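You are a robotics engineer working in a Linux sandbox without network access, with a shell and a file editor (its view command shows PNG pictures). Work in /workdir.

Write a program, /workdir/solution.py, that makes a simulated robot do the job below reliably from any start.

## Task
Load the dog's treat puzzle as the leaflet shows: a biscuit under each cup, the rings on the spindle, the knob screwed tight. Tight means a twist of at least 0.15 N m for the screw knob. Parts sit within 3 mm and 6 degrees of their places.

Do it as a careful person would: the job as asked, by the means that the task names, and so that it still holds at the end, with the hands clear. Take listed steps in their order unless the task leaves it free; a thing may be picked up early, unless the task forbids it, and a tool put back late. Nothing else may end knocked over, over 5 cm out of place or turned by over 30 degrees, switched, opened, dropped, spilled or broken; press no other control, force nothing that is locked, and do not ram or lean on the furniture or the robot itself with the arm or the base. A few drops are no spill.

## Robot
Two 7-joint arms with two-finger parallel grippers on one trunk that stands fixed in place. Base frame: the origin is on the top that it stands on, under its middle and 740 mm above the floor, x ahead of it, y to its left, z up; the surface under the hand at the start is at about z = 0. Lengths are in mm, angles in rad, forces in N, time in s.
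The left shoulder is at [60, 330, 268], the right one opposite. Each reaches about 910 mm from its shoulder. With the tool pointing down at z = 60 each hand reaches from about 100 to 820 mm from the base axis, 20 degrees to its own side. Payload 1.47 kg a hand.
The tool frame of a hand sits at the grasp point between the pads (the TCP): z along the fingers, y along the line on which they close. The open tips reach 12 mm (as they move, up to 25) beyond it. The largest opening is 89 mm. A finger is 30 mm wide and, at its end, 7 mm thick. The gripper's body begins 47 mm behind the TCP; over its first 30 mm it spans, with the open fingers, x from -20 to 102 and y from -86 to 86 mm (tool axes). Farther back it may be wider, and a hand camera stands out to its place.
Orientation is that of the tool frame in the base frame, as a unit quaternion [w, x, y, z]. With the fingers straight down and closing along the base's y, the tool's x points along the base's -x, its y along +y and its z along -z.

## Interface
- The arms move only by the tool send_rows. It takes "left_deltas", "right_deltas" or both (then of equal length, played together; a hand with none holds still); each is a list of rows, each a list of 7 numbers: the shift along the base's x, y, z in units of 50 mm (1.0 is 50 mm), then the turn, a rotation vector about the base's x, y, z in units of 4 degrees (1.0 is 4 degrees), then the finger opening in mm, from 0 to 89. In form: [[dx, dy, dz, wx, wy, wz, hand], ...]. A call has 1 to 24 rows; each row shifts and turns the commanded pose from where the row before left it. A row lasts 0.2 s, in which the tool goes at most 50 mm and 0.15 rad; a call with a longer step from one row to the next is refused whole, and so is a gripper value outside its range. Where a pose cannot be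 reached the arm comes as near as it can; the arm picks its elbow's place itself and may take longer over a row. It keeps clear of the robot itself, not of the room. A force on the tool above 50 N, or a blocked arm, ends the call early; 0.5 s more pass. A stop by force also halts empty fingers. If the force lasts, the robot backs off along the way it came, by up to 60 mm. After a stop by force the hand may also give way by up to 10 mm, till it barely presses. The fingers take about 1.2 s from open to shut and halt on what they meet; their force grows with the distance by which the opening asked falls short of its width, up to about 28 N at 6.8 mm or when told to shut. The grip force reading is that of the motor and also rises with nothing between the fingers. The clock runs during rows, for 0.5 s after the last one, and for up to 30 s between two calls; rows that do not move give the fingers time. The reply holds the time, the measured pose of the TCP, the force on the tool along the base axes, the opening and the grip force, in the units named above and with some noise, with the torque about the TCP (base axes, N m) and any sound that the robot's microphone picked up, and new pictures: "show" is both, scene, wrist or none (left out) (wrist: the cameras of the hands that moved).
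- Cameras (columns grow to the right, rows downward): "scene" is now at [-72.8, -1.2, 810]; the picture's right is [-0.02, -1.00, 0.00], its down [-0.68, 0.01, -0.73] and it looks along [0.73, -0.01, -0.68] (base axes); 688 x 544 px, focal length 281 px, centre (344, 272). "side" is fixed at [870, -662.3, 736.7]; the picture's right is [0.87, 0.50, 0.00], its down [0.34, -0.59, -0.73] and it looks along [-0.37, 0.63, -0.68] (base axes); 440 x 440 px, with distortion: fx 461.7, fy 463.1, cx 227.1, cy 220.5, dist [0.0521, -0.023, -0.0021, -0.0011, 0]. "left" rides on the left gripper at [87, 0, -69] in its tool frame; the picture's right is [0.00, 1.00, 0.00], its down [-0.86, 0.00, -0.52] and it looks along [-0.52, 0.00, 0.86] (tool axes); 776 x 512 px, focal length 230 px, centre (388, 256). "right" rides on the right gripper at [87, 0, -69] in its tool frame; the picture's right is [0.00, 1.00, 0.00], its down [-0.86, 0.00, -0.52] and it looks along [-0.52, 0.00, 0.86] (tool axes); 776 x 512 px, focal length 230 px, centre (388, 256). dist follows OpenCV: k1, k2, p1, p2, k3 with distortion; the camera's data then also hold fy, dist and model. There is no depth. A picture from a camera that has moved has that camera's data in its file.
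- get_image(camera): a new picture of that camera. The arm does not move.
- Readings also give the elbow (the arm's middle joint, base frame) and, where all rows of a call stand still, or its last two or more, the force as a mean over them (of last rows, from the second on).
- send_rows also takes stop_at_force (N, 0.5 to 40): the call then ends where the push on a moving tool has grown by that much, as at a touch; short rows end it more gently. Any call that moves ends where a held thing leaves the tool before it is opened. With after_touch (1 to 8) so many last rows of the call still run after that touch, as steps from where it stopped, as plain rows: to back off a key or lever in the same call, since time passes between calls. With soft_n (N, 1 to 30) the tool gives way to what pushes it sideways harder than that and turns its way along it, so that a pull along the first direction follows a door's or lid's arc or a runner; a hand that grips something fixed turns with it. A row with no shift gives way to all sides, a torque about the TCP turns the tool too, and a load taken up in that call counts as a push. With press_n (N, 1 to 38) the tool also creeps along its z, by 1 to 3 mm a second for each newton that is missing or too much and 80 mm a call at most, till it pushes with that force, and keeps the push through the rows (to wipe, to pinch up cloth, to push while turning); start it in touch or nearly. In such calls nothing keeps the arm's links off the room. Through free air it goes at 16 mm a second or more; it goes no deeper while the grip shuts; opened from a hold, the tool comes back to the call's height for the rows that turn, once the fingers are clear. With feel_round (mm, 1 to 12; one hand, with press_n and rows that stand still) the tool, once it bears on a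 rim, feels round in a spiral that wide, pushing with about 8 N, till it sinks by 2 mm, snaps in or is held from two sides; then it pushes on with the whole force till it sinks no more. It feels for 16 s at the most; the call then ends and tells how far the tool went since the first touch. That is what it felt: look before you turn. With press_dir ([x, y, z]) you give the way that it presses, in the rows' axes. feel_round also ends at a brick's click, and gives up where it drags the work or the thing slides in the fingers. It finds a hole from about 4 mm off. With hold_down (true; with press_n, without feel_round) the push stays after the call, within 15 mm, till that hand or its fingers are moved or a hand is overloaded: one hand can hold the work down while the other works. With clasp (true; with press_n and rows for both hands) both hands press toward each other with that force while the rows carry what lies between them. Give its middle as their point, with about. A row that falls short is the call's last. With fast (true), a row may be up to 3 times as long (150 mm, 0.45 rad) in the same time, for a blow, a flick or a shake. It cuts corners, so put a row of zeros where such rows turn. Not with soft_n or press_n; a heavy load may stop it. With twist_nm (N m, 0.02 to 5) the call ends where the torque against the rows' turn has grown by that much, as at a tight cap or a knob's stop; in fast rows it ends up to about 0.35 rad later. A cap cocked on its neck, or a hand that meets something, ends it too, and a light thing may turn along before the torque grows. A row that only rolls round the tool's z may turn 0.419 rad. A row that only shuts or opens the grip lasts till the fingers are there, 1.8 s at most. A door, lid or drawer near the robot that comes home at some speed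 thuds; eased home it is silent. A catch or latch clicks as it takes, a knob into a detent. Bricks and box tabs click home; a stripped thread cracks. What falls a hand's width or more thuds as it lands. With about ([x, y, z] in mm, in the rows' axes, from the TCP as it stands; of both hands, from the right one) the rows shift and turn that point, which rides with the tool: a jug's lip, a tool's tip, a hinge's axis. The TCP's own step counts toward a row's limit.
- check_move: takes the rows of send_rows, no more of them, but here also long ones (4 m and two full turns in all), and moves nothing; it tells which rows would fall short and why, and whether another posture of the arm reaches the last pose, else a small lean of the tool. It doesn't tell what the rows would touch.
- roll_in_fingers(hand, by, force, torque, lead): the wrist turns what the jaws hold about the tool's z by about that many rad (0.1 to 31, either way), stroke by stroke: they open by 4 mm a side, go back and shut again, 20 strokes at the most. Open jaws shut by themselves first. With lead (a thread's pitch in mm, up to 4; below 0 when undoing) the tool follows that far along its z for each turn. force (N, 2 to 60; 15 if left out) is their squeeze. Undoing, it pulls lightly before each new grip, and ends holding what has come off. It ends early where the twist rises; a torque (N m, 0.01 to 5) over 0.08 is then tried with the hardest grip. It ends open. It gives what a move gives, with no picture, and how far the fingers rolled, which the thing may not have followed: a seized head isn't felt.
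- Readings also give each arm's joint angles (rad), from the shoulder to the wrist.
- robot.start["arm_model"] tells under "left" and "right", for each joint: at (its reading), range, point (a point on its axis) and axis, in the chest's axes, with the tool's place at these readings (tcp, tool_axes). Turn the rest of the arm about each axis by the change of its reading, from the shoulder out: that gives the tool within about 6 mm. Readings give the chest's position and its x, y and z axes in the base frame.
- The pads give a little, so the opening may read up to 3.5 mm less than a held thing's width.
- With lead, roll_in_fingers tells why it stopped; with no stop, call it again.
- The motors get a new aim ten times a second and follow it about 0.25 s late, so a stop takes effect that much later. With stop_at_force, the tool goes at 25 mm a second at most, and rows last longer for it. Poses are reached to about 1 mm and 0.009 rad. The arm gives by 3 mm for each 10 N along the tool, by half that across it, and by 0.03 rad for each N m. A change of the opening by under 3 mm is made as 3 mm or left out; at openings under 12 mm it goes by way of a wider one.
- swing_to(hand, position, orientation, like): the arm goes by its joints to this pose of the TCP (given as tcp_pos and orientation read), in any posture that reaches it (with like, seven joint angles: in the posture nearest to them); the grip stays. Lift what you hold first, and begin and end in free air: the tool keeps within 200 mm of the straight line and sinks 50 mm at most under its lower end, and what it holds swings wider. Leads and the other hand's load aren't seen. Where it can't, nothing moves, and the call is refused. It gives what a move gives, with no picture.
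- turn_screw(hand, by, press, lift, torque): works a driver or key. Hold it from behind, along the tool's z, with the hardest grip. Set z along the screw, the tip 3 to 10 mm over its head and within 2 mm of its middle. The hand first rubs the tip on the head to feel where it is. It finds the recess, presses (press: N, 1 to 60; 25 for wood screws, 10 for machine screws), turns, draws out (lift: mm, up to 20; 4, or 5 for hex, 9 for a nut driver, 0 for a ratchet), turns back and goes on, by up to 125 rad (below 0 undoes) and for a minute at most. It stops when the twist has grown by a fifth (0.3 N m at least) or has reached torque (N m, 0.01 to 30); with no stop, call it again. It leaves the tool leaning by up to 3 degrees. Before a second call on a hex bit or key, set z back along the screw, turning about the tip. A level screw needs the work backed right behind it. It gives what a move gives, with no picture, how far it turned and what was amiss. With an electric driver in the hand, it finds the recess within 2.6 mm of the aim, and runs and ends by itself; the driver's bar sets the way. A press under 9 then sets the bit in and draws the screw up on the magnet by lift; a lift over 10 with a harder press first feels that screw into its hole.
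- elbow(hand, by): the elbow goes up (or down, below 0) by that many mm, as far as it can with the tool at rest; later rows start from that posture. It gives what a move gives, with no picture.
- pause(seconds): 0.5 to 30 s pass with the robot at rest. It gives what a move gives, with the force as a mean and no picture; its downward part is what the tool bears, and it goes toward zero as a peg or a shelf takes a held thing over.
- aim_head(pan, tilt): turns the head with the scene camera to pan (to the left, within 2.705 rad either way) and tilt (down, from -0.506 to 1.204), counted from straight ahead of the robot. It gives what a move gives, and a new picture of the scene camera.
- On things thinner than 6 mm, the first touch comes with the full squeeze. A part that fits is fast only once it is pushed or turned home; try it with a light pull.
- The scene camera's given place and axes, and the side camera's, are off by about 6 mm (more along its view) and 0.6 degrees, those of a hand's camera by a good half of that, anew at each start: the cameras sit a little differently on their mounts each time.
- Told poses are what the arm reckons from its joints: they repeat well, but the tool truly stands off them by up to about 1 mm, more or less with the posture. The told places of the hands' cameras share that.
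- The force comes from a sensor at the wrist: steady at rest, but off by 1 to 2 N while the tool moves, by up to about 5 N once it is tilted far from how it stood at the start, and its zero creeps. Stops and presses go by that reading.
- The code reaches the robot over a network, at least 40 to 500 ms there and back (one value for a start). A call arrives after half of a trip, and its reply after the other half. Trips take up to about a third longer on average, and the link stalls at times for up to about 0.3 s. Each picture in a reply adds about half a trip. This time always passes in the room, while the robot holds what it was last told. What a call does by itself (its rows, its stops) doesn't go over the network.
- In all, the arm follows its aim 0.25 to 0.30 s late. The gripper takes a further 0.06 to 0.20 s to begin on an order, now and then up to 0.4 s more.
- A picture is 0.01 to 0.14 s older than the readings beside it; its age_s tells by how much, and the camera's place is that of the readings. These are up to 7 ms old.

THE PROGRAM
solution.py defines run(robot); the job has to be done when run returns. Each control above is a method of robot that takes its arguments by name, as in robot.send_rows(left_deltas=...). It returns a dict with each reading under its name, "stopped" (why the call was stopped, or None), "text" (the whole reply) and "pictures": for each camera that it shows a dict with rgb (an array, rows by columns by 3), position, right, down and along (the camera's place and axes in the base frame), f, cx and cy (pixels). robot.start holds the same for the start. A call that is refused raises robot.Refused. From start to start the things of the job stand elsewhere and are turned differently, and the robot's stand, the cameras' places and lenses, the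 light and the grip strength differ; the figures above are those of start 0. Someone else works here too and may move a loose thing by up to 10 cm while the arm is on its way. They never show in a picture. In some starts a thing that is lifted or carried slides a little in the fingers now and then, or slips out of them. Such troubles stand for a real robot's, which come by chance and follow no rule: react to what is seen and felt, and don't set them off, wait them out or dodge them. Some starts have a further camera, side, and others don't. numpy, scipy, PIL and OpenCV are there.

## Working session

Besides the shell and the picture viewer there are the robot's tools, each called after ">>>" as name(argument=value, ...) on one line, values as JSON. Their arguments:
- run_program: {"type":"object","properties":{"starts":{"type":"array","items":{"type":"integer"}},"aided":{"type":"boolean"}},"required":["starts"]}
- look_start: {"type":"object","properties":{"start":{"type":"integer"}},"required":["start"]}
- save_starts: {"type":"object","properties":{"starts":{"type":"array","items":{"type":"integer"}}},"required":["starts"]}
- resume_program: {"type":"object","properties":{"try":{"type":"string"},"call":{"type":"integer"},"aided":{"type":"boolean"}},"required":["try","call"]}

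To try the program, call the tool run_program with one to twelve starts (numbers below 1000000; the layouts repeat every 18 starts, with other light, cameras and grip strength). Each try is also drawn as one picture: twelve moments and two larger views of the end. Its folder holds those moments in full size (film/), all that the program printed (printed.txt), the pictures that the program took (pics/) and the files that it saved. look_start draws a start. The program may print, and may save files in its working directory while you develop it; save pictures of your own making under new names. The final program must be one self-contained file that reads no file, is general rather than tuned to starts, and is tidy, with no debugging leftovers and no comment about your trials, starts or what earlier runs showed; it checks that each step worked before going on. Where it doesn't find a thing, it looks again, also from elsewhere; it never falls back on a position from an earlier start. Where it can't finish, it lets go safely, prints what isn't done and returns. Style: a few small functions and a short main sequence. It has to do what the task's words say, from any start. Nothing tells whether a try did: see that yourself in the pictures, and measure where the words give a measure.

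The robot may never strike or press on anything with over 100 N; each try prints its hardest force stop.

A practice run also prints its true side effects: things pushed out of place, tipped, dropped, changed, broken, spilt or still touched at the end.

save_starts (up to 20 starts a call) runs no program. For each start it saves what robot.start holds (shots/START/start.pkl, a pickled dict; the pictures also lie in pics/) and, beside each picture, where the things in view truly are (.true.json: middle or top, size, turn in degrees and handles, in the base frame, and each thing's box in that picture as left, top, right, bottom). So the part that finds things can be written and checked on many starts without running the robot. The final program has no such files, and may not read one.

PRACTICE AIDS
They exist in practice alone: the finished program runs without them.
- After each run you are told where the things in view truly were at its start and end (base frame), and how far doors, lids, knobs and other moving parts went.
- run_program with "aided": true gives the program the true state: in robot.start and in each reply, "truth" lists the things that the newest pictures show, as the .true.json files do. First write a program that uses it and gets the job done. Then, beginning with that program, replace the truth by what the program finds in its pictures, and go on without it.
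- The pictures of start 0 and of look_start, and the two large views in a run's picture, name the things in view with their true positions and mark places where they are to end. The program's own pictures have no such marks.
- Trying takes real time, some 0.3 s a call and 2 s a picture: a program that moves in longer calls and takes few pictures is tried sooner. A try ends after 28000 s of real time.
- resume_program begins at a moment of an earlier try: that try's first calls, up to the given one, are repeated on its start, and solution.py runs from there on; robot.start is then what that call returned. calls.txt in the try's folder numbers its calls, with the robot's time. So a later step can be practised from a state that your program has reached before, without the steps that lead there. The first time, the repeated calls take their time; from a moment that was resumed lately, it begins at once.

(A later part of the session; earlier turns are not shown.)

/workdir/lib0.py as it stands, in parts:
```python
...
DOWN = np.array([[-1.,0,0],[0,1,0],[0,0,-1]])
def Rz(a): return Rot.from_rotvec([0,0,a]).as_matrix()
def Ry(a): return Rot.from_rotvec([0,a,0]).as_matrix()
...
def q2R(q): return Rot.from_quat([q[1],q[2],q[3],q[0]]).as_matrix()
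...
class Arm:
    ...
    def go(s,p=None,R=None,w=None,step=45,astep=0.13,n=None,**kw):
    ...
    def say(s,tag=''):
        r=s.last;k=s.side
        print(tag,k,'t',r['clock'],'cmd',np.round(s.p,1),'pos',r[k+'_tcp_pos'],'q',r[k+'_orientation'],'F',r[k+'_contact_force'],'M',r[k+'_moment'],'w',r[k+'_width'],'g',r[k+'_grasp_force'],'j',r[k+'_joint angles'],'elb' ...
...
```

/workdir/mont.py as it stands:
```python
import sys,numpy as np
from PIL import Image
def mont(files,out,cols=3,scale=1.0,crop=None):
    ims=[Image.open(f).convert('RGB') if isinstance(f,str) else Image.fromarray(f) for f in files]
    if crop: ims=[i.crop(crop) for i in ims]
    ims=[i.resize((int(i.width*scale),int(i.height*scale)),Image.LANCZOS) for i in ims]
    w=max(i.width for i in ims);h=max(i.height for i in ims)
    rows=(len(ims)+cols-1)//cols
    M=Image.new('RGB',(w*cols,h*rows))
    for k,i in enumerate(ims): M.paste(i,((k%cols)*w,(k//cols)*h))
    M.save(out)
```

>>> run_program(starts=[0], aided=true)

```text
start 0: the program ran to its end; ended at 19 s after 12 calls; force stops 0; side effects: none; picture: runs/002_start0/film.png
truly, at the start (base frame, mm): puzzle board middle [493.0, -83.0, 46.0], turned 173.0 degrees; marrow biscuit middle [560.0, -416.0, 14.0], turned 107.0 degrees; red puzzle cup middle [476.0, 158.0, 28.0], turned 119.0 degrees; marrow biscuit middle [545.0, -369.0, 14.0], turned 107.0 degrees; yellow puzzle cup middle [471.0, 241.0, 28.0], turned 115.0 degrees; marrow biscuit middle [531.0, -321.0, 14.0], turned 107.0 degrees; green puzzle cup middle [466.0, 306.0, 28.0], turned 80.0 degrees; marrow biscuit middle [516.0, -273.0, 14.0], turned 107.0 degrees; blue puzzle cup middle [458.0, 369.0, 28.0], turned 120.0 degrees; ring biscuit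 middle [481.0, -404.0, 10.0], turned 107.0 degrees; chew ring middle [552.0, 172.0, 10.0], turned -18.0 degrees; ring biscuit middle [457.0, -328.0, 10.0], turned 107.0 degrees; chew ring middle [545.0, 275.0, 10.0], turned 95.0 degrees; screw knob middle [537.0, 360.0, 18.0], turned 95.0 degrees; leaflet middle [219.0, -17.0, 133.0], turned 89.0 degrees; treat tray middle [500.0, -356.0, 7.0], turned 107.0 degrees
truly, at the end (base frame, mm): puzzle board middle [493.0, -83.0, 46.0], turned 173.0 degrees; marrow biscuit middle [560.0, -416.0, 14.0], turned 107.0 degrees; red puzzle cup middle [476.0, 158.0, 28.0], turned 119.0 degrees; marrow biscuit middle [545.0, -369.0, 14.0], turned 107.0 degrees; yellow puzzle cup middle [471.0, 241.0, 28.0], turned 115.0 degrees; marrow biscuit middle [531.0, -321.0, 14.0], turned 107.0 degrees; green puzzle cup middle [466.0, 306.0, 28.0], turned 80.0 degrees; marrow biscuit middle [516.0, -273.0, 14.0], turned 107.0 degrees; blue puzzle cup middle [458.0, 369.0, 28.0], turned 120.0 degrees; ring biscuit middle [481.0, -404.0, 10.0], turned 107.0 degrees; chew ring middle [552.0, 172.0, 10.0], turned -18.0 degrees; ring biscuit middle [457.0, -328.0, 10.0], turned 107.0 degrees; chew ring middle [545.0, 275.0, 10.0], turned 95.0 degrees; screw knob middle [537.0, 360.0, 18.0], turned 95.0 degrees; leaflet middle [219.0, -17.0, 133.0], turned 89.0 degrees; treat tray middle [500.0, -356.0, 7.0], turned 107.0 degrees
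 1.756, 0.038, 1.321, -2.599] elb [115.1, 282.8, 557.0]
 left t 6.8 cmd [460.   0. 230.] pos [457.7, 0.9, 229.0] q [-0.461, -0.001, 0.887, 0.001] F [0.6, -0.7, -0.4] M [0.09, 0.1, -0.09] w 88.8 g 0.0 j [0.337, 1.185, 0.578, 0.428, 0.133, 2.351, -2.285] elb [322.1, 208.1, 337.8]
clock: 6.8
left_tcp_pos: [457.7, 0.9, 229.0]
left_orientation: [-0.461, -0.001, 0.887, 0.001]
left_contact_force: [0.6, -0.7, -0.4]
left_moment: [0.09, 0.1, -0.09]
left_width: 88.8
left_grasp_force: 0.0
left_joint angles: [0.337, 1.185, 0.578, 0.428, 0.133, 2.351, -2.285]
left_elbow: [322.1, 208.1, 337.8]
right_tcp_pos: [450.2, -350.1, 300.2]
right_orientation: [0.001, -0.001, 1.0, 0.0]
right_contact_force: [-0.2, -0.1, 0.1]
right_moment: [0.01, -0.03, 0.01]
right_width: 88.8
right_grasp_force: 0.1
right_joint angles: [1.309, -0.735, -1.002, 2.1, -0.602, 1.508, -2.651]
right_elbow: [57.0, -511.1, 504.1]
left joints allow a turn about the tool's z of: [0.0, 0.0]
chest position: [-0.0, -0.1, 268.0]
chest axes: [[1.0, 0.0001, 0.0], [-0.0001, 1.0, 0.0], [0.0, 0.0, 1.0]]
head pan, tilt: [-0.014, 0.75]
taken dict_keys(['stopped', 'text', 'taken', 'truth', 'pictures'])
 left t 10.0 cmd [480.  60. 300.] pos [480.4, 59.5, 300.3] q [-0.002, 0.0, 1.0, 0.001] F [0.0, 0.0, 0.0] M [0.01, 0.0, 0.0] w 88.8 g 0.1 j [-0.084, 0.094, 0.689, 1.745, -0.061, 1.328, -2.524] elb [130.0, 301.9, 555.9]
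45 left t 12.3 cmd [480.  60. 300.] pos [480.3, 59.6, 300.4] q [0.001, 0.381, 0.925, 0.001] F [0.1, 0.2, -0.4] M [-0.02, 0.01, 0.0] w 88.8 g 0.1 j [-0.705, 0.393, 1.504, 1.737, -0.401, 1.393, -3.054] elb [182.1, 365.2, 537.0]
90 left t 14.9 cmd [480.  60. 300.] pos [480.2, 60.3, 299.7] q [0.001, 0.617, 0.787, 0.0] F [-0.1, -0.3, -0.1] M [0.04, -0.02, 0.0] w 88.8 g 0.0 j [-0.248, 1.564, 2.335, 1.632, -1.504, 2.332, -3.06] elb [352.9, 365.1, 306.1]
135 left t 15.7 cmd [480.  60. 300.] pos [480.2, 60.2, 299.6] q [0.001, 0.617, 0.787, 0.0] F [0.1, -0.1, -0.1] M [0.01, 0.01, 0.01] w 88.8 g 0.1 j [-0.248, 1.564, 2.335, 1.632, -1.504, 2.332, -3.06] elb [352.9, 365.1, 306.1]
180 left t 16.6 cmd [480.  60. 300.] pos [480.2, 60.2, 299.7] q [0.001, 0.617, 0.787, 0.0] F [0.1, -0.3, -0.2] M [0.04, 0.01, 0.01] w 88.8 g 0.0 j [-0.248, 1.564, 2.335, 1.632, -1.504, 2.332, -3.06] elb [352.9, 365.1, 306.1]
 left t 18.3 cmd [380.   0. 230.] pos [379.6, 0.4, 229.8] q [-0.137, 0.607, 0.775, -0.109] F [0.4, -0.1, -0.4] M [0.04, 0.06, -0.02] w 88.8 g 0.1 j [-0.131, 1.768, 2.274, 1.677, -1.276, 2.281, -2.752] elb [357.1, 328.0, 244.0]
```

```bash
cd /workdir; ls -R runs/002_start0; head -5 runs/002_start0/printed.txt; cat runs/002_start0/calls.txt; python3 -c "
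from mont import *
import glob
f=sorted(glob.glob('runs/002_start0/pics/*left.png'))
print(f)
mont(f[-3:-2],'view/a.png',1,2)
"
```

```text
runs/002_start0:
a0.pkl
a1.pkl
a2.pkl
calls.txt
film
film.png
pics
printed.txt
solution.py

runs/002_start0/film:
00_0s.png
01_0s.png
02_7s.png
03_7s.png
04_7s.png
05_12s.png
06_12s.png
07_18s.png
08_18s.png
09_18s.png
10_19s.png
11_19s.png

runs/002_start0/pics:
000_left.json
000_left.png
000_right.json
000_right.png
000_scene.json
000_scene.png
000_side.json
000_side.png
005_left.json
005_left.png
012_left.json
012_left.png
015_left.json
015_left.png
/workdir/runs/002_start0 3.13.15 (main, Aug  5 2026, 12:25:43) [GCC 15.3.0] ['.link', 'solution.py', 'printed.txt', 'pics']
 right t 1.2 cmd [ 450. -350.  300.] pos [450.4, -350.4, 300.2] q [-0.001, -0.001, 1.0, 0.001] F [0.0, 0.1, 0.1] M [-0.01, 0.0, 0.0] w 88.8 g 0.0 j [1.309, -0.731, -1.004, 2.096, -0.599, 1.508, -2.655] elb [57.9, -510.0, 505.0]
 left t 3.5 cmd [480.  60. 300.] pos [479.3, 60.2, 300.0] q [0.0, 0.001, 1.0, 0.0] F [0.0, 0.1, 0.0] M [-0.01, 0.0, 0.0] w 88.8 g 0.0 j [1.058, 0.075, -0.506, 1.756, 0.038, 1.321, -2.599] elb [115.1, 282.8, 557.0]
 left t 6.8 cmd [460.   0. 230.] pos [457.7, 0.9, 229.0] q [-0.461, -0.001, 0.887, 0.001] F [0.6, -0.7, -0.4] M [0.09, 0.1, -0.09] w 88.8 g 0.0 j [0.337, 1.185, 0.578, 0.428, 0.133, 2.351, -2.285] elb [322.1, 208.1, 337.8]
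clock: 6.8
1 1.2 s send_rows
2 3.5 s send_rows
3 6.8 s send_rows
4 6.9 s get_image
5 10.0 s send_rows
6 12.3 s send_rows
7 14.9 s send_rows
8 15.7 s send_rows
9 16.6 s send_rows
10 16.7 s get_image
11 18.3 s send_rows
12 18.4 s get_image
['runs/002_start0/pics/000_left.png', 'runs/002_start0/pics/005_left.png', 'runs/002_start0/pics/012_left.png', 'runs/002_start0/pics/015_left.png']
```

View /workdir/view/a.png

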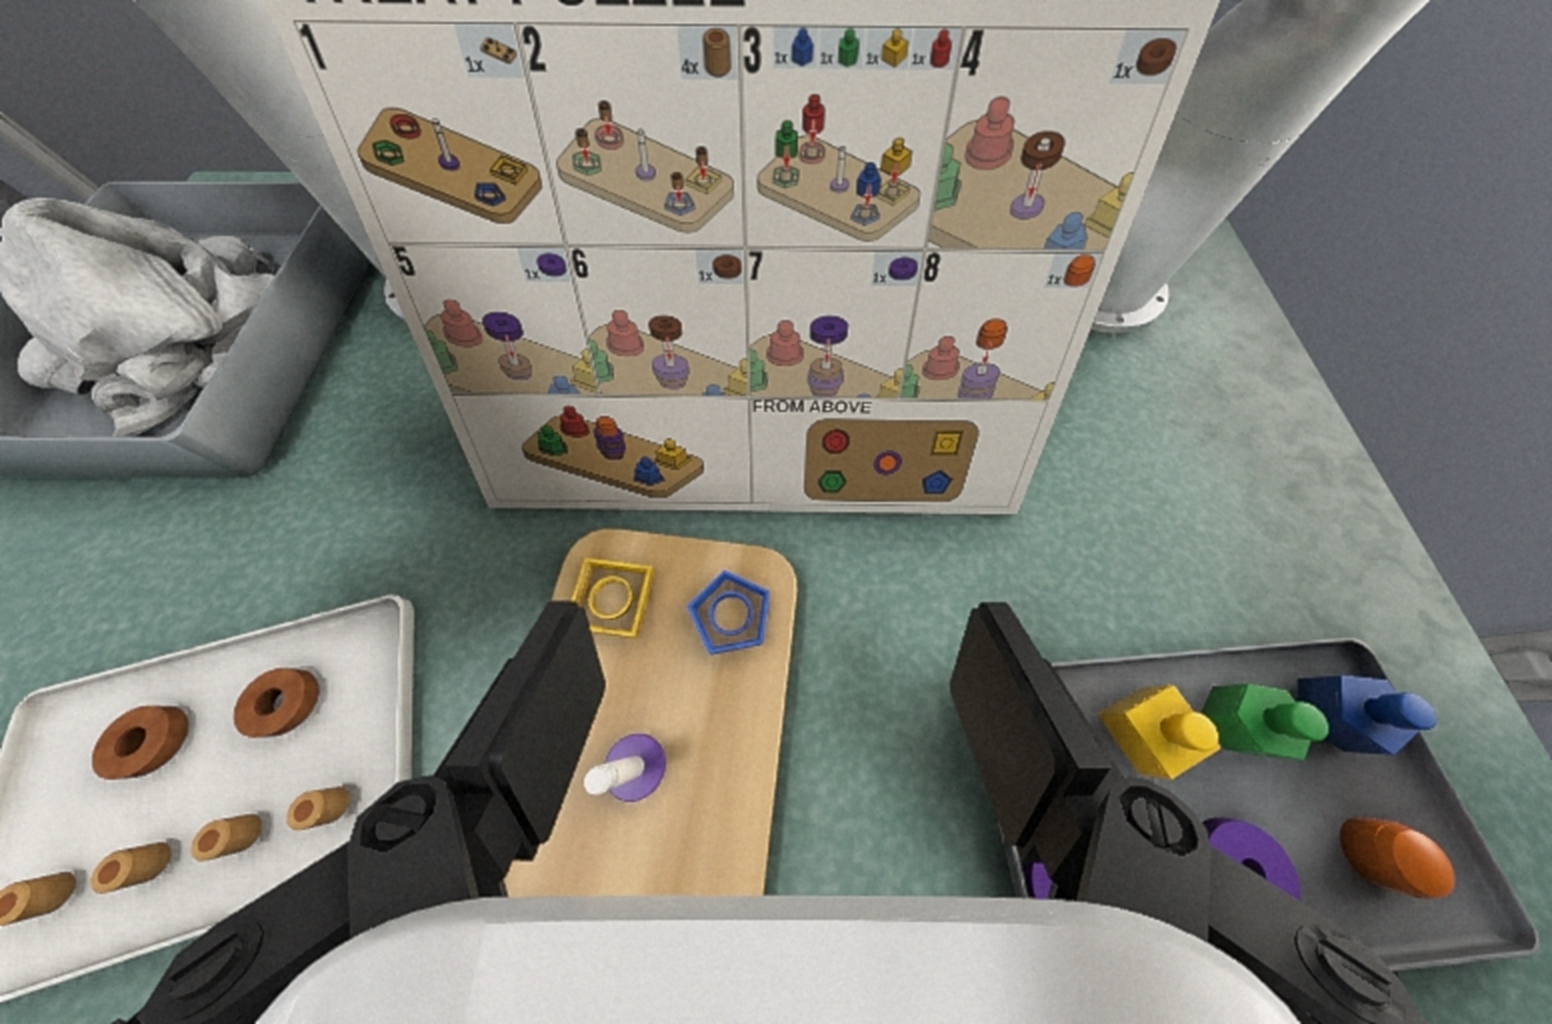

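```bash
cd /workdir; cat > leaf.py <<'E'
import json,pickle,numpy as np,cv2
from mont import *
def proj(p,X):
    d=X-p['position']; z=d@p['along']; x=d@p['right']/z; y=d@p['down']/z
    if 'dist' in p:
        k1,k2,p1,p2,k3=p['dist']; r2=x*x+y*y; g=1+k1*r2+k2*r2*r2
        x,y=x*g+2*p1*x*y+p2*(r2+2*x*x),y*g+p1*(r2+2*y*y)+2*p2*x*y
    return np.stack([p['f']*x+p['cx'],p.get('fy',p['f'])*y+p['cy']],-1),z
ims=[]
for s in range(18):
    st=pickle.load(open(f'shots/{s}/start.pkl','rb'))
    lf=None
    for c in ['scene','left','right','side']:
        for x in json.load(open(f'shots/{s}/pics/000_{c}.true.json'))['things']:
            if x['name']=='leaflet': lf=x
    if lf is None: lf={'centre':[200,-50,133],'yaw':90}
    a=np.radians(lf['yaw']); u=np.array([np.cos(a),np.sin(a),0]); n=np.array([np.sin(a),-np.cos(a),0])
    c=np.array(lf['centre']);c[2]=0
    bot=c+n*96; top=c-n*45+[0,0,265]
    U,V=np.meshgrid(np.linspace(-220,220,440),np.linspace(1,0,300))
    X=bot+U[...,None]*u+V[...,None]*(top-bot)
    p=st['pictures']['side']; uv,z=proj(p,X)
    ims.append(cv2.remap(p['rgb'],uv[...,0].astype('f4'),uv[...,1].astype('f4'),cv2.INTER_CUBIC))
mont(ims,'view/a.png',4)
E
python3 leaf.py
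```

```text
(no output)
```

View /workdir/view/a.png

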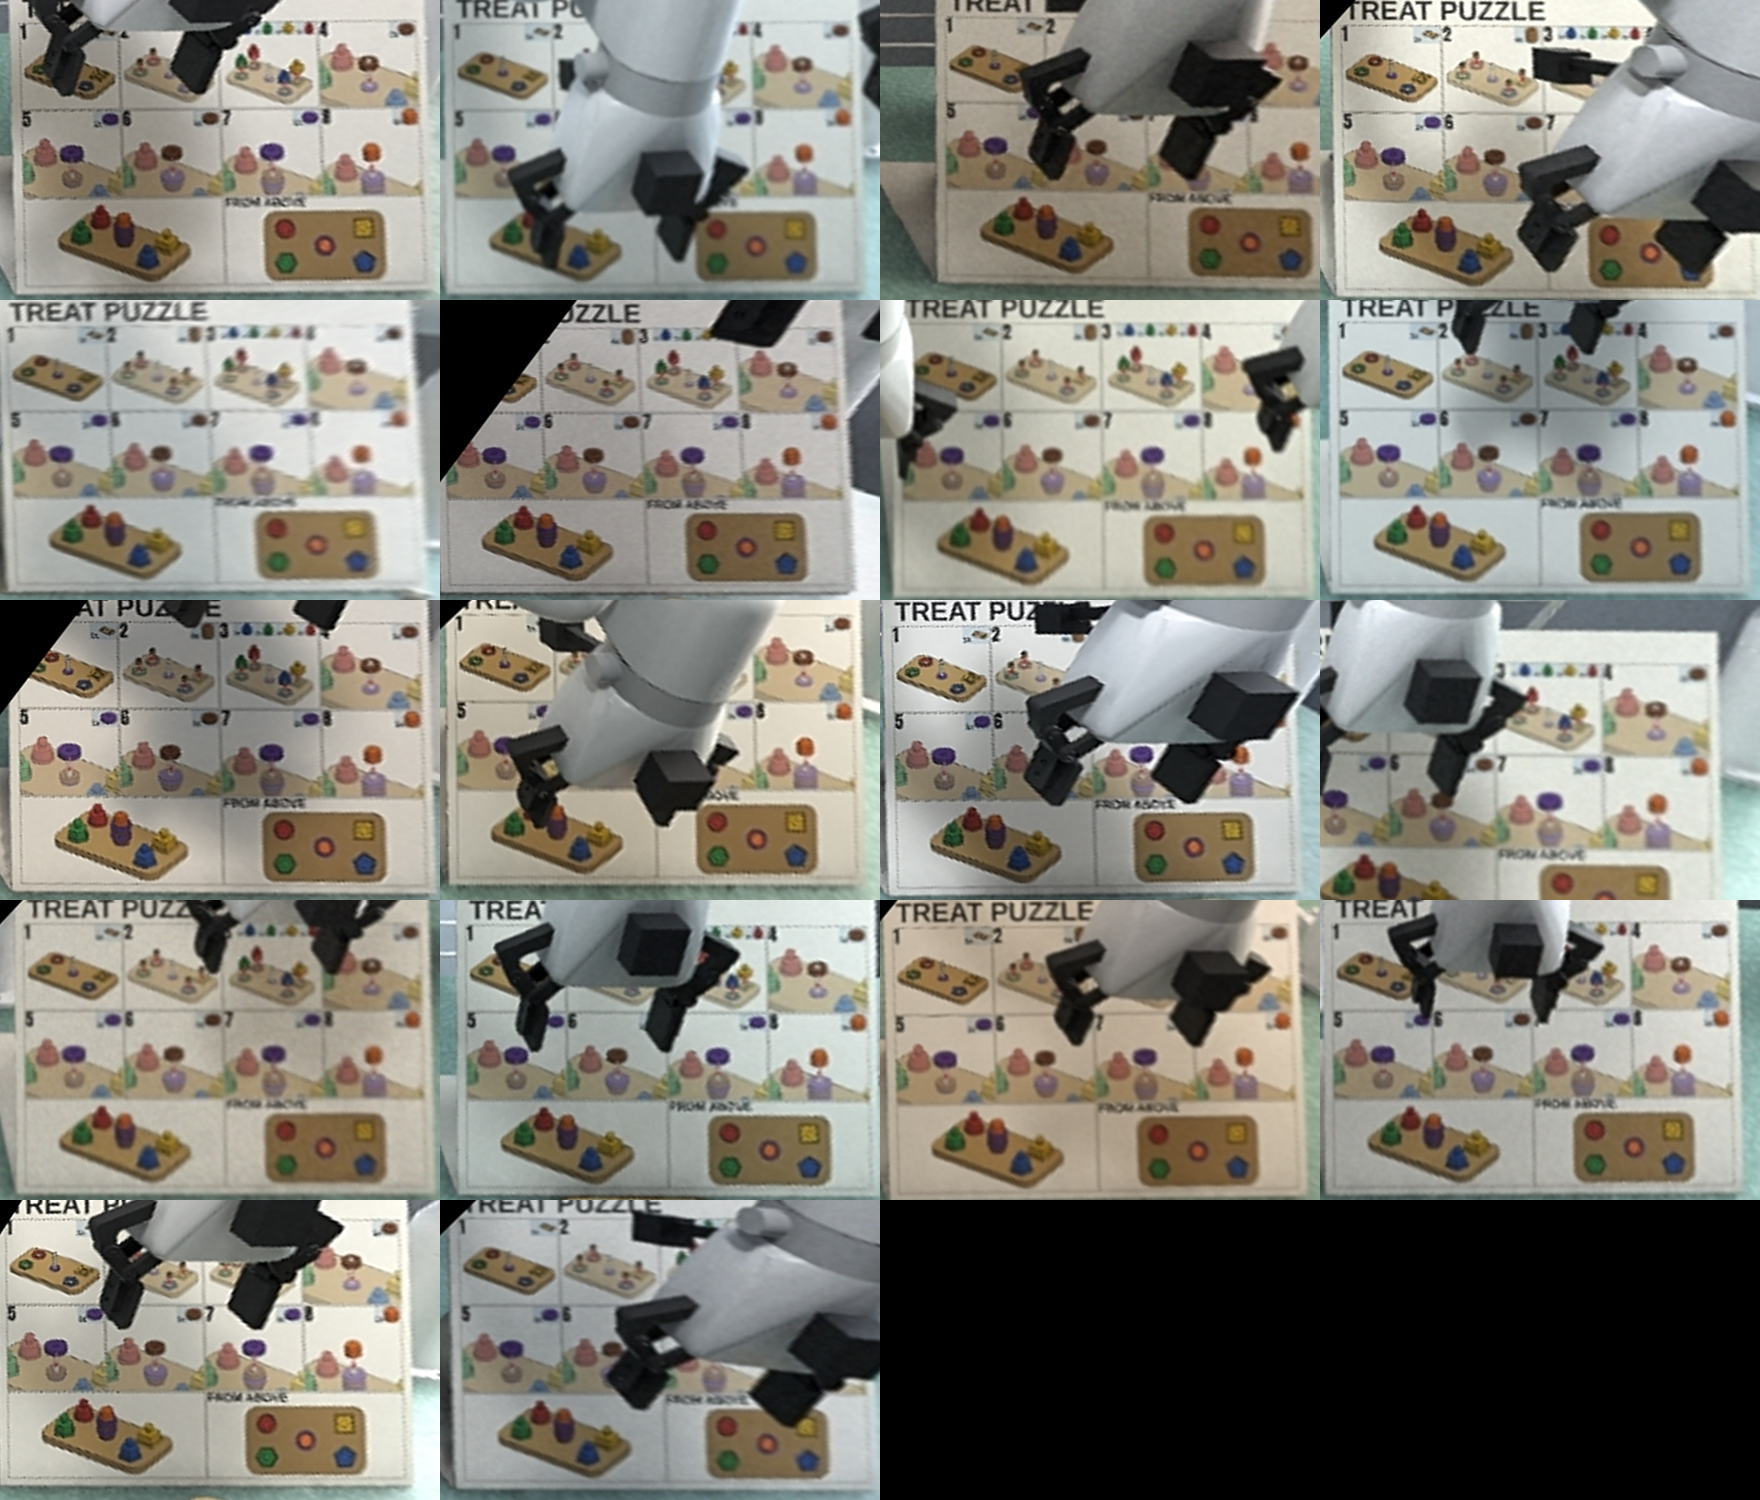

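```bash
cd /workdir; python3 - <<'E'
from lib0 import *
np.set_printoptions(precision=4,suppress=True,linewidth=200)
for s in range(8):
    st=pickle.load(open(f'shots/{s}/start.pkl','rb'))
    for k in ('left','right'):
        p=st['pictures'][k];R=q2R(st[k+'_orientation']);t=np.array(st[k+'_tcp_pos'])
        print(s,k,R.T@(p['position']-t),R.T@p['right'],R.T@p['along'],p['f'],p['cx'],p['cy'],'dist' in p)
E
cat lib0.py > solution.py; cat >> solution.py <<'E'
def run(robot):
    L=Arm(robot,'left');R=Arm(robot,'right')
    n=[0]
    def shot(A,p,yaw,tilt=0,tag=''):
        Rm=Rz(np.radians(yaw))@DOWN@Ry(np.radians(tilt))
        A.go(p,Rm)
        r=A.go(n=2,show='wrist')
        A.say(f'{n[0]} {tag}')
        pickle.dump(r,open(f's{n[0]:02d}.pkl','wb'));n[0]+=1
    R.go([450,-380,250])
    B=np.array([458,-55,0.])
    shot(L,[480,0,200],0)
    shot(L,[480,-40,140],90)
    shot(L,[440,-40,140],180)
    shot(L,[458,-55,125],180)
    shot(L,[458,-55,125],135)
    shot(L,[470,40,125],135)
    shot(L,[470,40,60],135)
    shot(L,[470,40,60],180)
    shot(L,[430,40,60],180)
    shot(L,[430,40,60],90)
    shot(L,[450,220,100],90)
    shot(L,[450,210,80],180)
    shot(L,[450,335,80],180)
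    shot(L,[450,335,80],90)
    shot(L,[490,335,80],0)
    shot(L,[490,210,80],0)
    shot(L,[526,210,80],180)
    shot(L,[526,210,50],180)
    shot(L,[526,352,80],180)
    shot(L,[526,352,55],180)
    shot(L,[526,352,80],90)
    L.go([450,330,250])
    shot(R,[480,-350,120],0)
    shot(R,[480,-350,60],-90)
    shot(R,[440,-350,60],-180)
    shot(R,[492,-304,45],-180)
    shot(R,[460,-250,130],-180)
    shot(R,[460,-150,130],-180)
    shot(R,[460,-160,60],-180)
    shot(R,[430,-160,60],-135)
    shot(R,[470,-160,60],-90)
    shot(R,[470,-160,130],-180)
    shot(R,[458,-55,130],-180)
    shot(R,[458,-55,80],-180)
    shot(R,[458,-55,60],-180)
    shot(R,[458,-55,60],-135)
    robot.get_image(camera='side')
    robot.get_image(camera='scene')
    shot(R,[458,-55,150],-135)
E
```

```text
0 left [ 85.2978  -1.1706 -68.    ] [ 0.0024  1.     -0.0009] [-0.5162  0.002   0.8564] 229.6 388.0 256.0 False
0 right [ 86.6641  -1.0265 -69.1735] [0.0006 1.     0.0003] [-0.516   0.0001  0.8565] 229.6 388.0 256.0 False
1 left [ 85.8   1.1 -67.9] [-0.001   1.     -0.0006] [-0.5173  0.0001  0.8558] 229.6 388.0 256.0 False
1 right [ 85.862    0.162  -69.0723] [ 0.0005  1.     -0.0009] [-0.517  0.001  0.856] 229.6 388.0 256.0 False
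2 left [ 86.3024   1.1274 -68.3   ] [ 0.0005  1.     -0.0014] [-0.5167  0.0015  0.8562] 229.6 388.0 256.0 False
2 right [ 86.    0.6 -68.7] [-0.001   1.     -0.0013] [-0.5174  0.0006  0.8558] 229.6 388.0 256.0 False
3 left [ 85.6  -0.5 -68. ] [0.     1.     0.0005] [-0.5165 -0.0003  0.8563] 229.6 388.0 256.0 False
3 right [ 86.   -0.6 -68.9] [-0.0001  1.      0.0002] [-0.5157 -0.0003  0.8568] 229.6 388.0 256.0 False
4 left [ 85.3356   0.5    -67.7295] [-0.0006  1.      0.0003] [-0.5174 -0.0006  0.8558] 229.6 388.0 256.0 False
4 right [ 85.7629   0.0283 -68.7717] [-0.0003  1.      0.0009] [-0.5158 -0.001   0.8567] 229.6 388.0 256.0 False
5 left [ 85.3642  -0.9    -67.9709] [0.0004 1.     0.0012] [-0.5163 -0.0008  0.8563] 229.6 388.0 256.0 False
5 right [ 86.3611  -0.7729 -68.8729] [0.0008 1.     0.0005] [-0.5162 -0.0001  0.8564] 229.6 388.0 256.0 False
6 left [ 85.3005   0.0934 -68.0005] [ 0.0007  1.     -0.0031] [-0.5189  0.003   0.8549] 229.6 388.0 256.0 False
6 right [ 85.8622   0.2    -68.9719] [-0.0003  1.     -0.0025] [-0.5181  0.002   0.8553] 229.6 388.0 256.0 False
7 left [ 87.7      1.2356 -67.7977] [-0.0017  1.     -0.0003] [-0.5171 -0.0005  0.856 ] 229.6 388.0 256.0 False
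7 right [ 87.038    0.962  -68.9281] [-0.0009  1.     -0.0006] [-0.5181  0.      0.8553] 229.6 388.0 256.0 False
```

>>> run_program(starts=[2], aided=true)

```text
start 2: the program ran to its end; ended at 129 s after 77 calls; force stops 0; side effects: none; picture: runs/003_start2/film.png
truly, at the start (base frame, mm): puzzle board middle [458.0, -55.0, 46.0], turned 96.0 degrees; marrow biscuit middle [497.0, -429.0, 14.0], turned 92.0 degrees; red puzzle cup middle [450.0, 174.0, 28.0], turned 90.0 degrees; marrow biscuit middle [495.0, -379.0, 14.0], turned 92.0 degrees; yellow puzzle cup middle [450.0, 239.0, 28.0], turned 110.0 degrees; marrow biscuit middle [493.0, -329.0, 14.0], turned 92.0 degrees; green puzzle cup middle [450.0, 304.0, 28.0], turned 75.0 degrees; marrow biscuit middle [491.0, -279.0, 14.0], turned 92.0 degrees; blue puzzle cup middle [448.0, 368.0, 28.0], turned 115.0 degrees; ring biscuit middle [423.0, -397.0, 10.0], turned 92.0 degrees; chew ring middle [526.0, 184.0, 10.0], turned 90.0 degrees; ring biscuit middle [420.0, -317.0, 10.0], turned 92.0 degrees; chew ring middle [526.0, 266.0, 10.0], turned 90.0 degrees; screw knob middle [526.0, 352.0, 18.0], turned 90.0 degrees; treat tray middle [454.0, -356.0, 7.0], turned 92.0 degrees; parts tray middle [490.0, 272.0, 7.0], turned 90.0 degrees
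truly, at the end (base frame, mm): puzzle board middle [458.0, -55.0, 46.0], turned 96.0 degrees; marrow biscuit middle [497.0, -429.0, 14.0], turned 92.0 degrees; red puzzle cup middle [450.0, 174.0, 28.0], turned 90.0 degrees; marrow biscuit middle [495.0, -379.0, 14.0], turned 92.0 degrees; yellow puzzle cup middle [450.0, 239.0, 28.0], turned 110.0 degrees; marrow biscuit middle [493.0, -329.0, 14.0], turned 92.0 degrees; green puzzle cup middle [450.0, 304.0, 28.0], turned 75.0 degrees; marrow biscuit middle [491.0, -279.0, 14.0], turned 92.0 degrees; blue puzzle cup middle [448.0, 368.0, 28.0], turned 115.0 degrees; ring biscuit middle [423.0, -397.0, 10.0], turned 92.0 degrees; chew ring middle [526.0, 184.0, 10.0], turned 90.0 degrees; ring biscuit middle [420.0, -317.0, 10.0], turned 92.0 degrees; chew ring middle [526.0, 266.0, 10.0], turned 90.0 degrees; screw knob middle [526.0, 352.0, 18.0], turned 90.0 degrees; parts tray middle [490.0, 272.0, 7.0], turned 90.0 degrees; leaflet middle [190.0, 3.0, 133.0], turned 89.0 degrees
-250.  130.] pos [459.9, -250.2, 129.6] q [-0.001, 1.0, 0.001, 0.001] F [0.3, -0.3, -0.1] M [0.04, 0.04, 0.0] w 88.8 g 0.0 j [2.173, 0.152, -1.984, 2.414, 0.197, 0.798, 0.044] elb [86.2, -283.2, 560.9]
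26  right t 100.1 cmd [ 460. -150.  130.] pos [459.5, -150.5, 129.6] q [-0.001, 1.0, 0.001, 0.001] F [0.2, -0.2, -0.1] M [0.03, 0.04, 0.0] w 88.8 g 0.0 j [2.244, -0.134, -1.81, 2.306, -0.178, 0.81, 0.553] elb [132.0, -338.0, 556.9]
27  right t 102.5 cmd [ 460. -160.   60.] pos [459.1, -159.9, 60.1] q [-0.001, 1.0, 0.001, 0.0] F [0.3, -0.2, 0.1] M [0.03, 0.04, 0.01] w 88.8 g 0.1 j [2.498, -0.346, -2.11, 2.354, -0.49, 0.661, 0.757] elb [187.0, -369.0, 534.0]
28  right t 106.0 cmd [ 430. -160.   60.] pos [429.6, -159.9, 60.3] q [-0.001, 0.924, 0.383, 0.002] F [0.2, -0.4, 0.2] M [0.06, 0.04, 0.01] w 88.8 g 0.0 j [2.264, -0.377, -1.866, 2.445, -0.6, 0.67, 0.084] elb [177.0, -391.9, 535.1]
29  right t 109.5 cmd [ 470. -160.   60.] pos [469.2, -159.9, 60.2] q [-0.001, 0.706, 0.708, 0.001] F [0.0, -0.2, 0.2] M [0.02, -0.01, 0.0] w 88.8 g 0.2 j [2.302, -0.618, -1.887, 2.283, -0.833, 0.838, -0.592] elb [219.0, -433.2, 497.1]
30  right t 114.2 cmd [ 470. -160.  130.] pos [469.7, -160.0, 130.8] q [0.001, 1.0, 0.001, 0.002] F [0.3, -0.2, 0.1] M [0.02, 0.05, 0.0] w 88.8 g 0.0 j [2.232, -0.185, -1.819, 2.283, -0.25, 0.826, 0.579] elb [141.0, -350.9, 554.2]
31  right t 116.9 cmd [458. -55. 130.] pos [457.0, -55.1, 129.9] q [0.001, 1.0, 0.001, 0.002] F [0.2, -0.2, 0.1] M [0.03, 0.03, 0.0] w 88.8 g 0.0 j [2.676, -0.374, -2.004, 2.121, -0.44, 0.906, 0.923] elb [195.0, -344.9, 533.1]
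32  right t 119.4 cmd [458. -55.  80.] pos [457.2, -54.7, 80.5] q [0.001, 1.0, 0.001, 0.002] F [0.3, -0.3, 0.0] M [0.04, 0.05, 0.01] w 88.8 g 0.0 j [2.772, -0.482, -2.121, 2.149, -0.581, 0.815, 1.016] elb [225.0, -345.9, 515.0]
33  right t 121.7 cmd [458. -55.  60.] pos [456.9, -54.9, 59.8] q [0.001, 1.0, 0.001, 0.002] F [0.2, -0.3, 0.0] M [0.04, 0.03, 0.01] w 88.8 g 0.2 j [2.822, -0.517, -2.183, 2.154, -0.623, 0.773, 1.044] elb [236.1, -343.0, 507.9]
34  right t 125.2 cmd [458. -55.  60.] pos [457.4, -55.3, 59.7] q [0.001, 0.924, 0.383, 0.0] F [0.3, -0.4, 0.1] M [0.04, 0.04, 0.0] w 88.8 g 0.1 j [2.71, -0.625, -2.051, 2.136, -0.766, 0.848, 0.351] elb [253.0, -366.9, 492.1]
35  right t 128.5 cmd [458. -55. 150.] pos [457.3, -55.0, 149.8] q [0.001, 0.924, 0.383, 0.0] F [0.2, -0.4, -0.1] M [0.06, 0.04, 0.0] w 88.8 g 0.1 j [2.525, -0.478, -1.806, 2.086, -0.557, 1.012, 0.223] elb [207.9, -373.1, 523.1]
```

```bash
cd /workdir; head -26 runs/003_start2/printed.txt | cut -c1-140; python3 -c "
from mont import *
import pickle
def im(i):
    r=pickle.load(open(f'runs/003_start2/s{i:02d}.pkl','rb')); return list(r['pictures'].values())[0]['rgb']
mont([im(i) for i in (3,7,11,12,17,19)],'view/a.png',2,1.25)
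mont([im(i) for i in (23,24,27,29,32,33)],'view/b.png',2,1.25)
"
```

```text
0  left t 4.2 cmd [480.   0. 200.] pos [479.4, 0.3, 199.8] q [0.0, 0.001, 1.0, 0.0] F [0.3, 0.0, -0.3] M [0.0, 0.04, 0.0] w 88.8 g 0.0 j [0.
1  left t 8.9 cmd [480. -40. 140.] pos [480.2, -39.4, 140.4] q [0.002, 0.707, -0.707, 0.0] F [0.1, 0.1, -0.3] M [-0.02, 0.01, 0.0] w 88.8 g 
2  left t 13.6 cmd [440. -40. 140.] pos [439.6, -39.5, 140.2] q [0.001, 1.0, -0.001, 0.002] F [0.1, 0.2, -0.5] M [-0.02, 0.02, 0.0] w 88.8 g
3  left t 15.8 cmd [458. -55. 125.] pos [457.8, -54.5, 124.8] q [0.002, 1.0, -0.001, 0.002] F [-0.3, -0.1, -0.5] M [0.01, -0.05, 0.0] w 88.8
4  left t 19.3 cmd [458. -55. 125.] pos [457.8, -54.5, 125.5] q [0.0, 0.924, -0.383, 0.001] F [-0.3, 0.1, -0.4] M [-0.01, -0.04, 0.0] w 88.8
5  left t 22.2 cmd [470.  40. 125.] pos [469.2, 40.4, 124.9] q [0.0, 0.924, -0.383, 0.001] F [0.1, 0.0, 0.0] M [0.0, 0.01, 0.0] w 88.8 g 0.1
6  left t 24.7 cmd [470.  40.  60.] pos [469.6, 40.1, 60.0] q [0.001, 0.924, -0.383, 0.002] F [0.0, 0.1, -0.4] M [-0.01, 0.0, 0.0] w 88.8 g 
7  left t 28.2 cmd [470.  40.  60.] pos [469.4, 40.5, 60.2] q [0.001, 1.0, 0.001, 0.002] F [0.0, -0.2, -0.2] M [0.03, 0.0, 0.0] w 88.8 g 0.1
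8  left t 30.4 cmd [430.  40.  60.] pos [429.5, 39.9, 59.9] q [0.001, 1.0, 0.001, 0.002] F [0.0, -0.3, 0.0] M [0.04, -0.01, 0.0] w 88.8 g 0.
9  left t 35.4 cmd [430.  40.  60.] pos [430.0, 40.6, 59.7] q [0.001, 0.708, -0.706, 0.001] F [-0.1, -0.2, -0.2] M [0.02, -0.03, 0.0] w 88.8
10  left t 38.5 cmd [450. 220. 100.] pos [449.6, 220.3, 99.9] q [0.001, 0.708, -0.706, 0.001] F [0.1, 0.0, -0.1] M [-0.01, 0.01, 0.0] w 88.8
11  left t 43.1 cmd [450. 210.  80.] pos [450.2, 210.2, 80.2] q [0.0, 1.0, -0.002, 0.0] F [0.0, 0.2, -0.1] M [-0.03, -0.01, 0.0] w 88.8 g 0.
12  left t 45.8 cmd [450. 335.  80.] pos [449.5, 335.1, 80.6] q [0.0, 1.0, -0.002, 0.0] F [-0.1, -0.1, 0.0] M [0.02, -0.01, 0.0] w 88.8 g 0.
13  left t 50.5 cmd [450. 335.  80.] pos [449.5, 335.3, 80.2] q [0.001, 0.708, -0.706, 0.001] F [0.0, -0.1, -0.1] M [0.01, -0.01, 0.0] w 88.
14  left t 55.4 cmd [490. 335.  80.] pos [489.7, 334.9, 80.5] q [0.0, -0.001, 1.0, 0.001] F [0.0, -0.2, 0.1] M [0.02, -0.01, 0.0] w 88.8 g 0
15  left t 58.0 cmd [490. 210.  80.] pos [489.9, 209.8, 80.7] q [0.0, -0.001, 1.0, 0.001] F [-0.2, 0.2, 0.1] M [-0.04, -0.04, 0.0] w 88.8 g 
16  left t 66.1 cmd [526. 210.  80.] pos [525.1, 209.7, 80.9] q [0.0, 1.0, -0.001, -0.002] F [-0.4, 0.1, -0.1] M [-0.02, -0.06, 0.0] w 88.8 
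17  left t 68.4 cmd [526. 210.  50.] pos [525.0, 209.6, 50.8] q [0.0, 1.0, -0.001, 0.0] F [-0.4, 0.1, -0.1] M [-0.03, -0.06, 0.0] w 88.8 g 0
18  left t 71.3 cmd [526. 352.  80.] pos [525.0, 351.6, 80.5] q [0.0, 1.0, -0.001, 0.0] F [-0.6, -0.2, 0.0] M [0.03, -0.08, 0.0] w 88.8 g 0.
19  left t 73.6 cmd [526. 352.  55.] pos [524.9, 351.8, 56.0] q [0.0, 1.0, -0.001, 0.0] F [-0.1, 0.0, 0.0] M [0.0, -0.01, 0.0] w 88.8 g 0.1 
20  left t 78.2 cmd [526. 352.  80.] pos [525.1, 352.0, 80.6] q [0.0, 0.709, -0.705, 0.001] F [-0.3, -0.1, -0.3] M [0.01, -0.04, 0.0] w 88.8
21  right t 82.9 cmd [ 480. -350.  120.] pos [479.5, -350.6, 120.1] q [0.0, 0.001, 1.0, 0.0] F [0.2, 0.0, 0.0] M [-0.02, 0.04, 0.01] w 88.8 
22  right t 87.5 cmd [ 480. -350.   60.] pos [480.1, -350.4, 60.2] q [-0.001, 0.706, 0.708, -0.001] F [0.1, -0.2, 0.0] M [0.02, 0.03, 0.01] 
23  right t 92.2 cmd [ 440. -350.   60.] pos [440.3, -350.1, 60.0] q [-0.001, 1.0, 0.001, 0.001] F [0.2, -0.1, 0.0] M [0.01, 0.03, 0.0] w 88
24  right t 94.7 cmd [ 492. -304.   45.] pos [491.5, -304.1, 45.1] q [-0.001, 1.0, 0.001, 0.0] F [0.2, -0.2, -0.2] M [0.02, 0.02, 0.0] w 88.
25  right t 97.4 cmd [ 460. -250.  130.] pos [459.9, -250.2, 129.6] q [-0.001, 1.0, 0.001, 0.001] F [0.3, -0.3, -0.1] M [0.04, 0.04, 0.0] w 
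```

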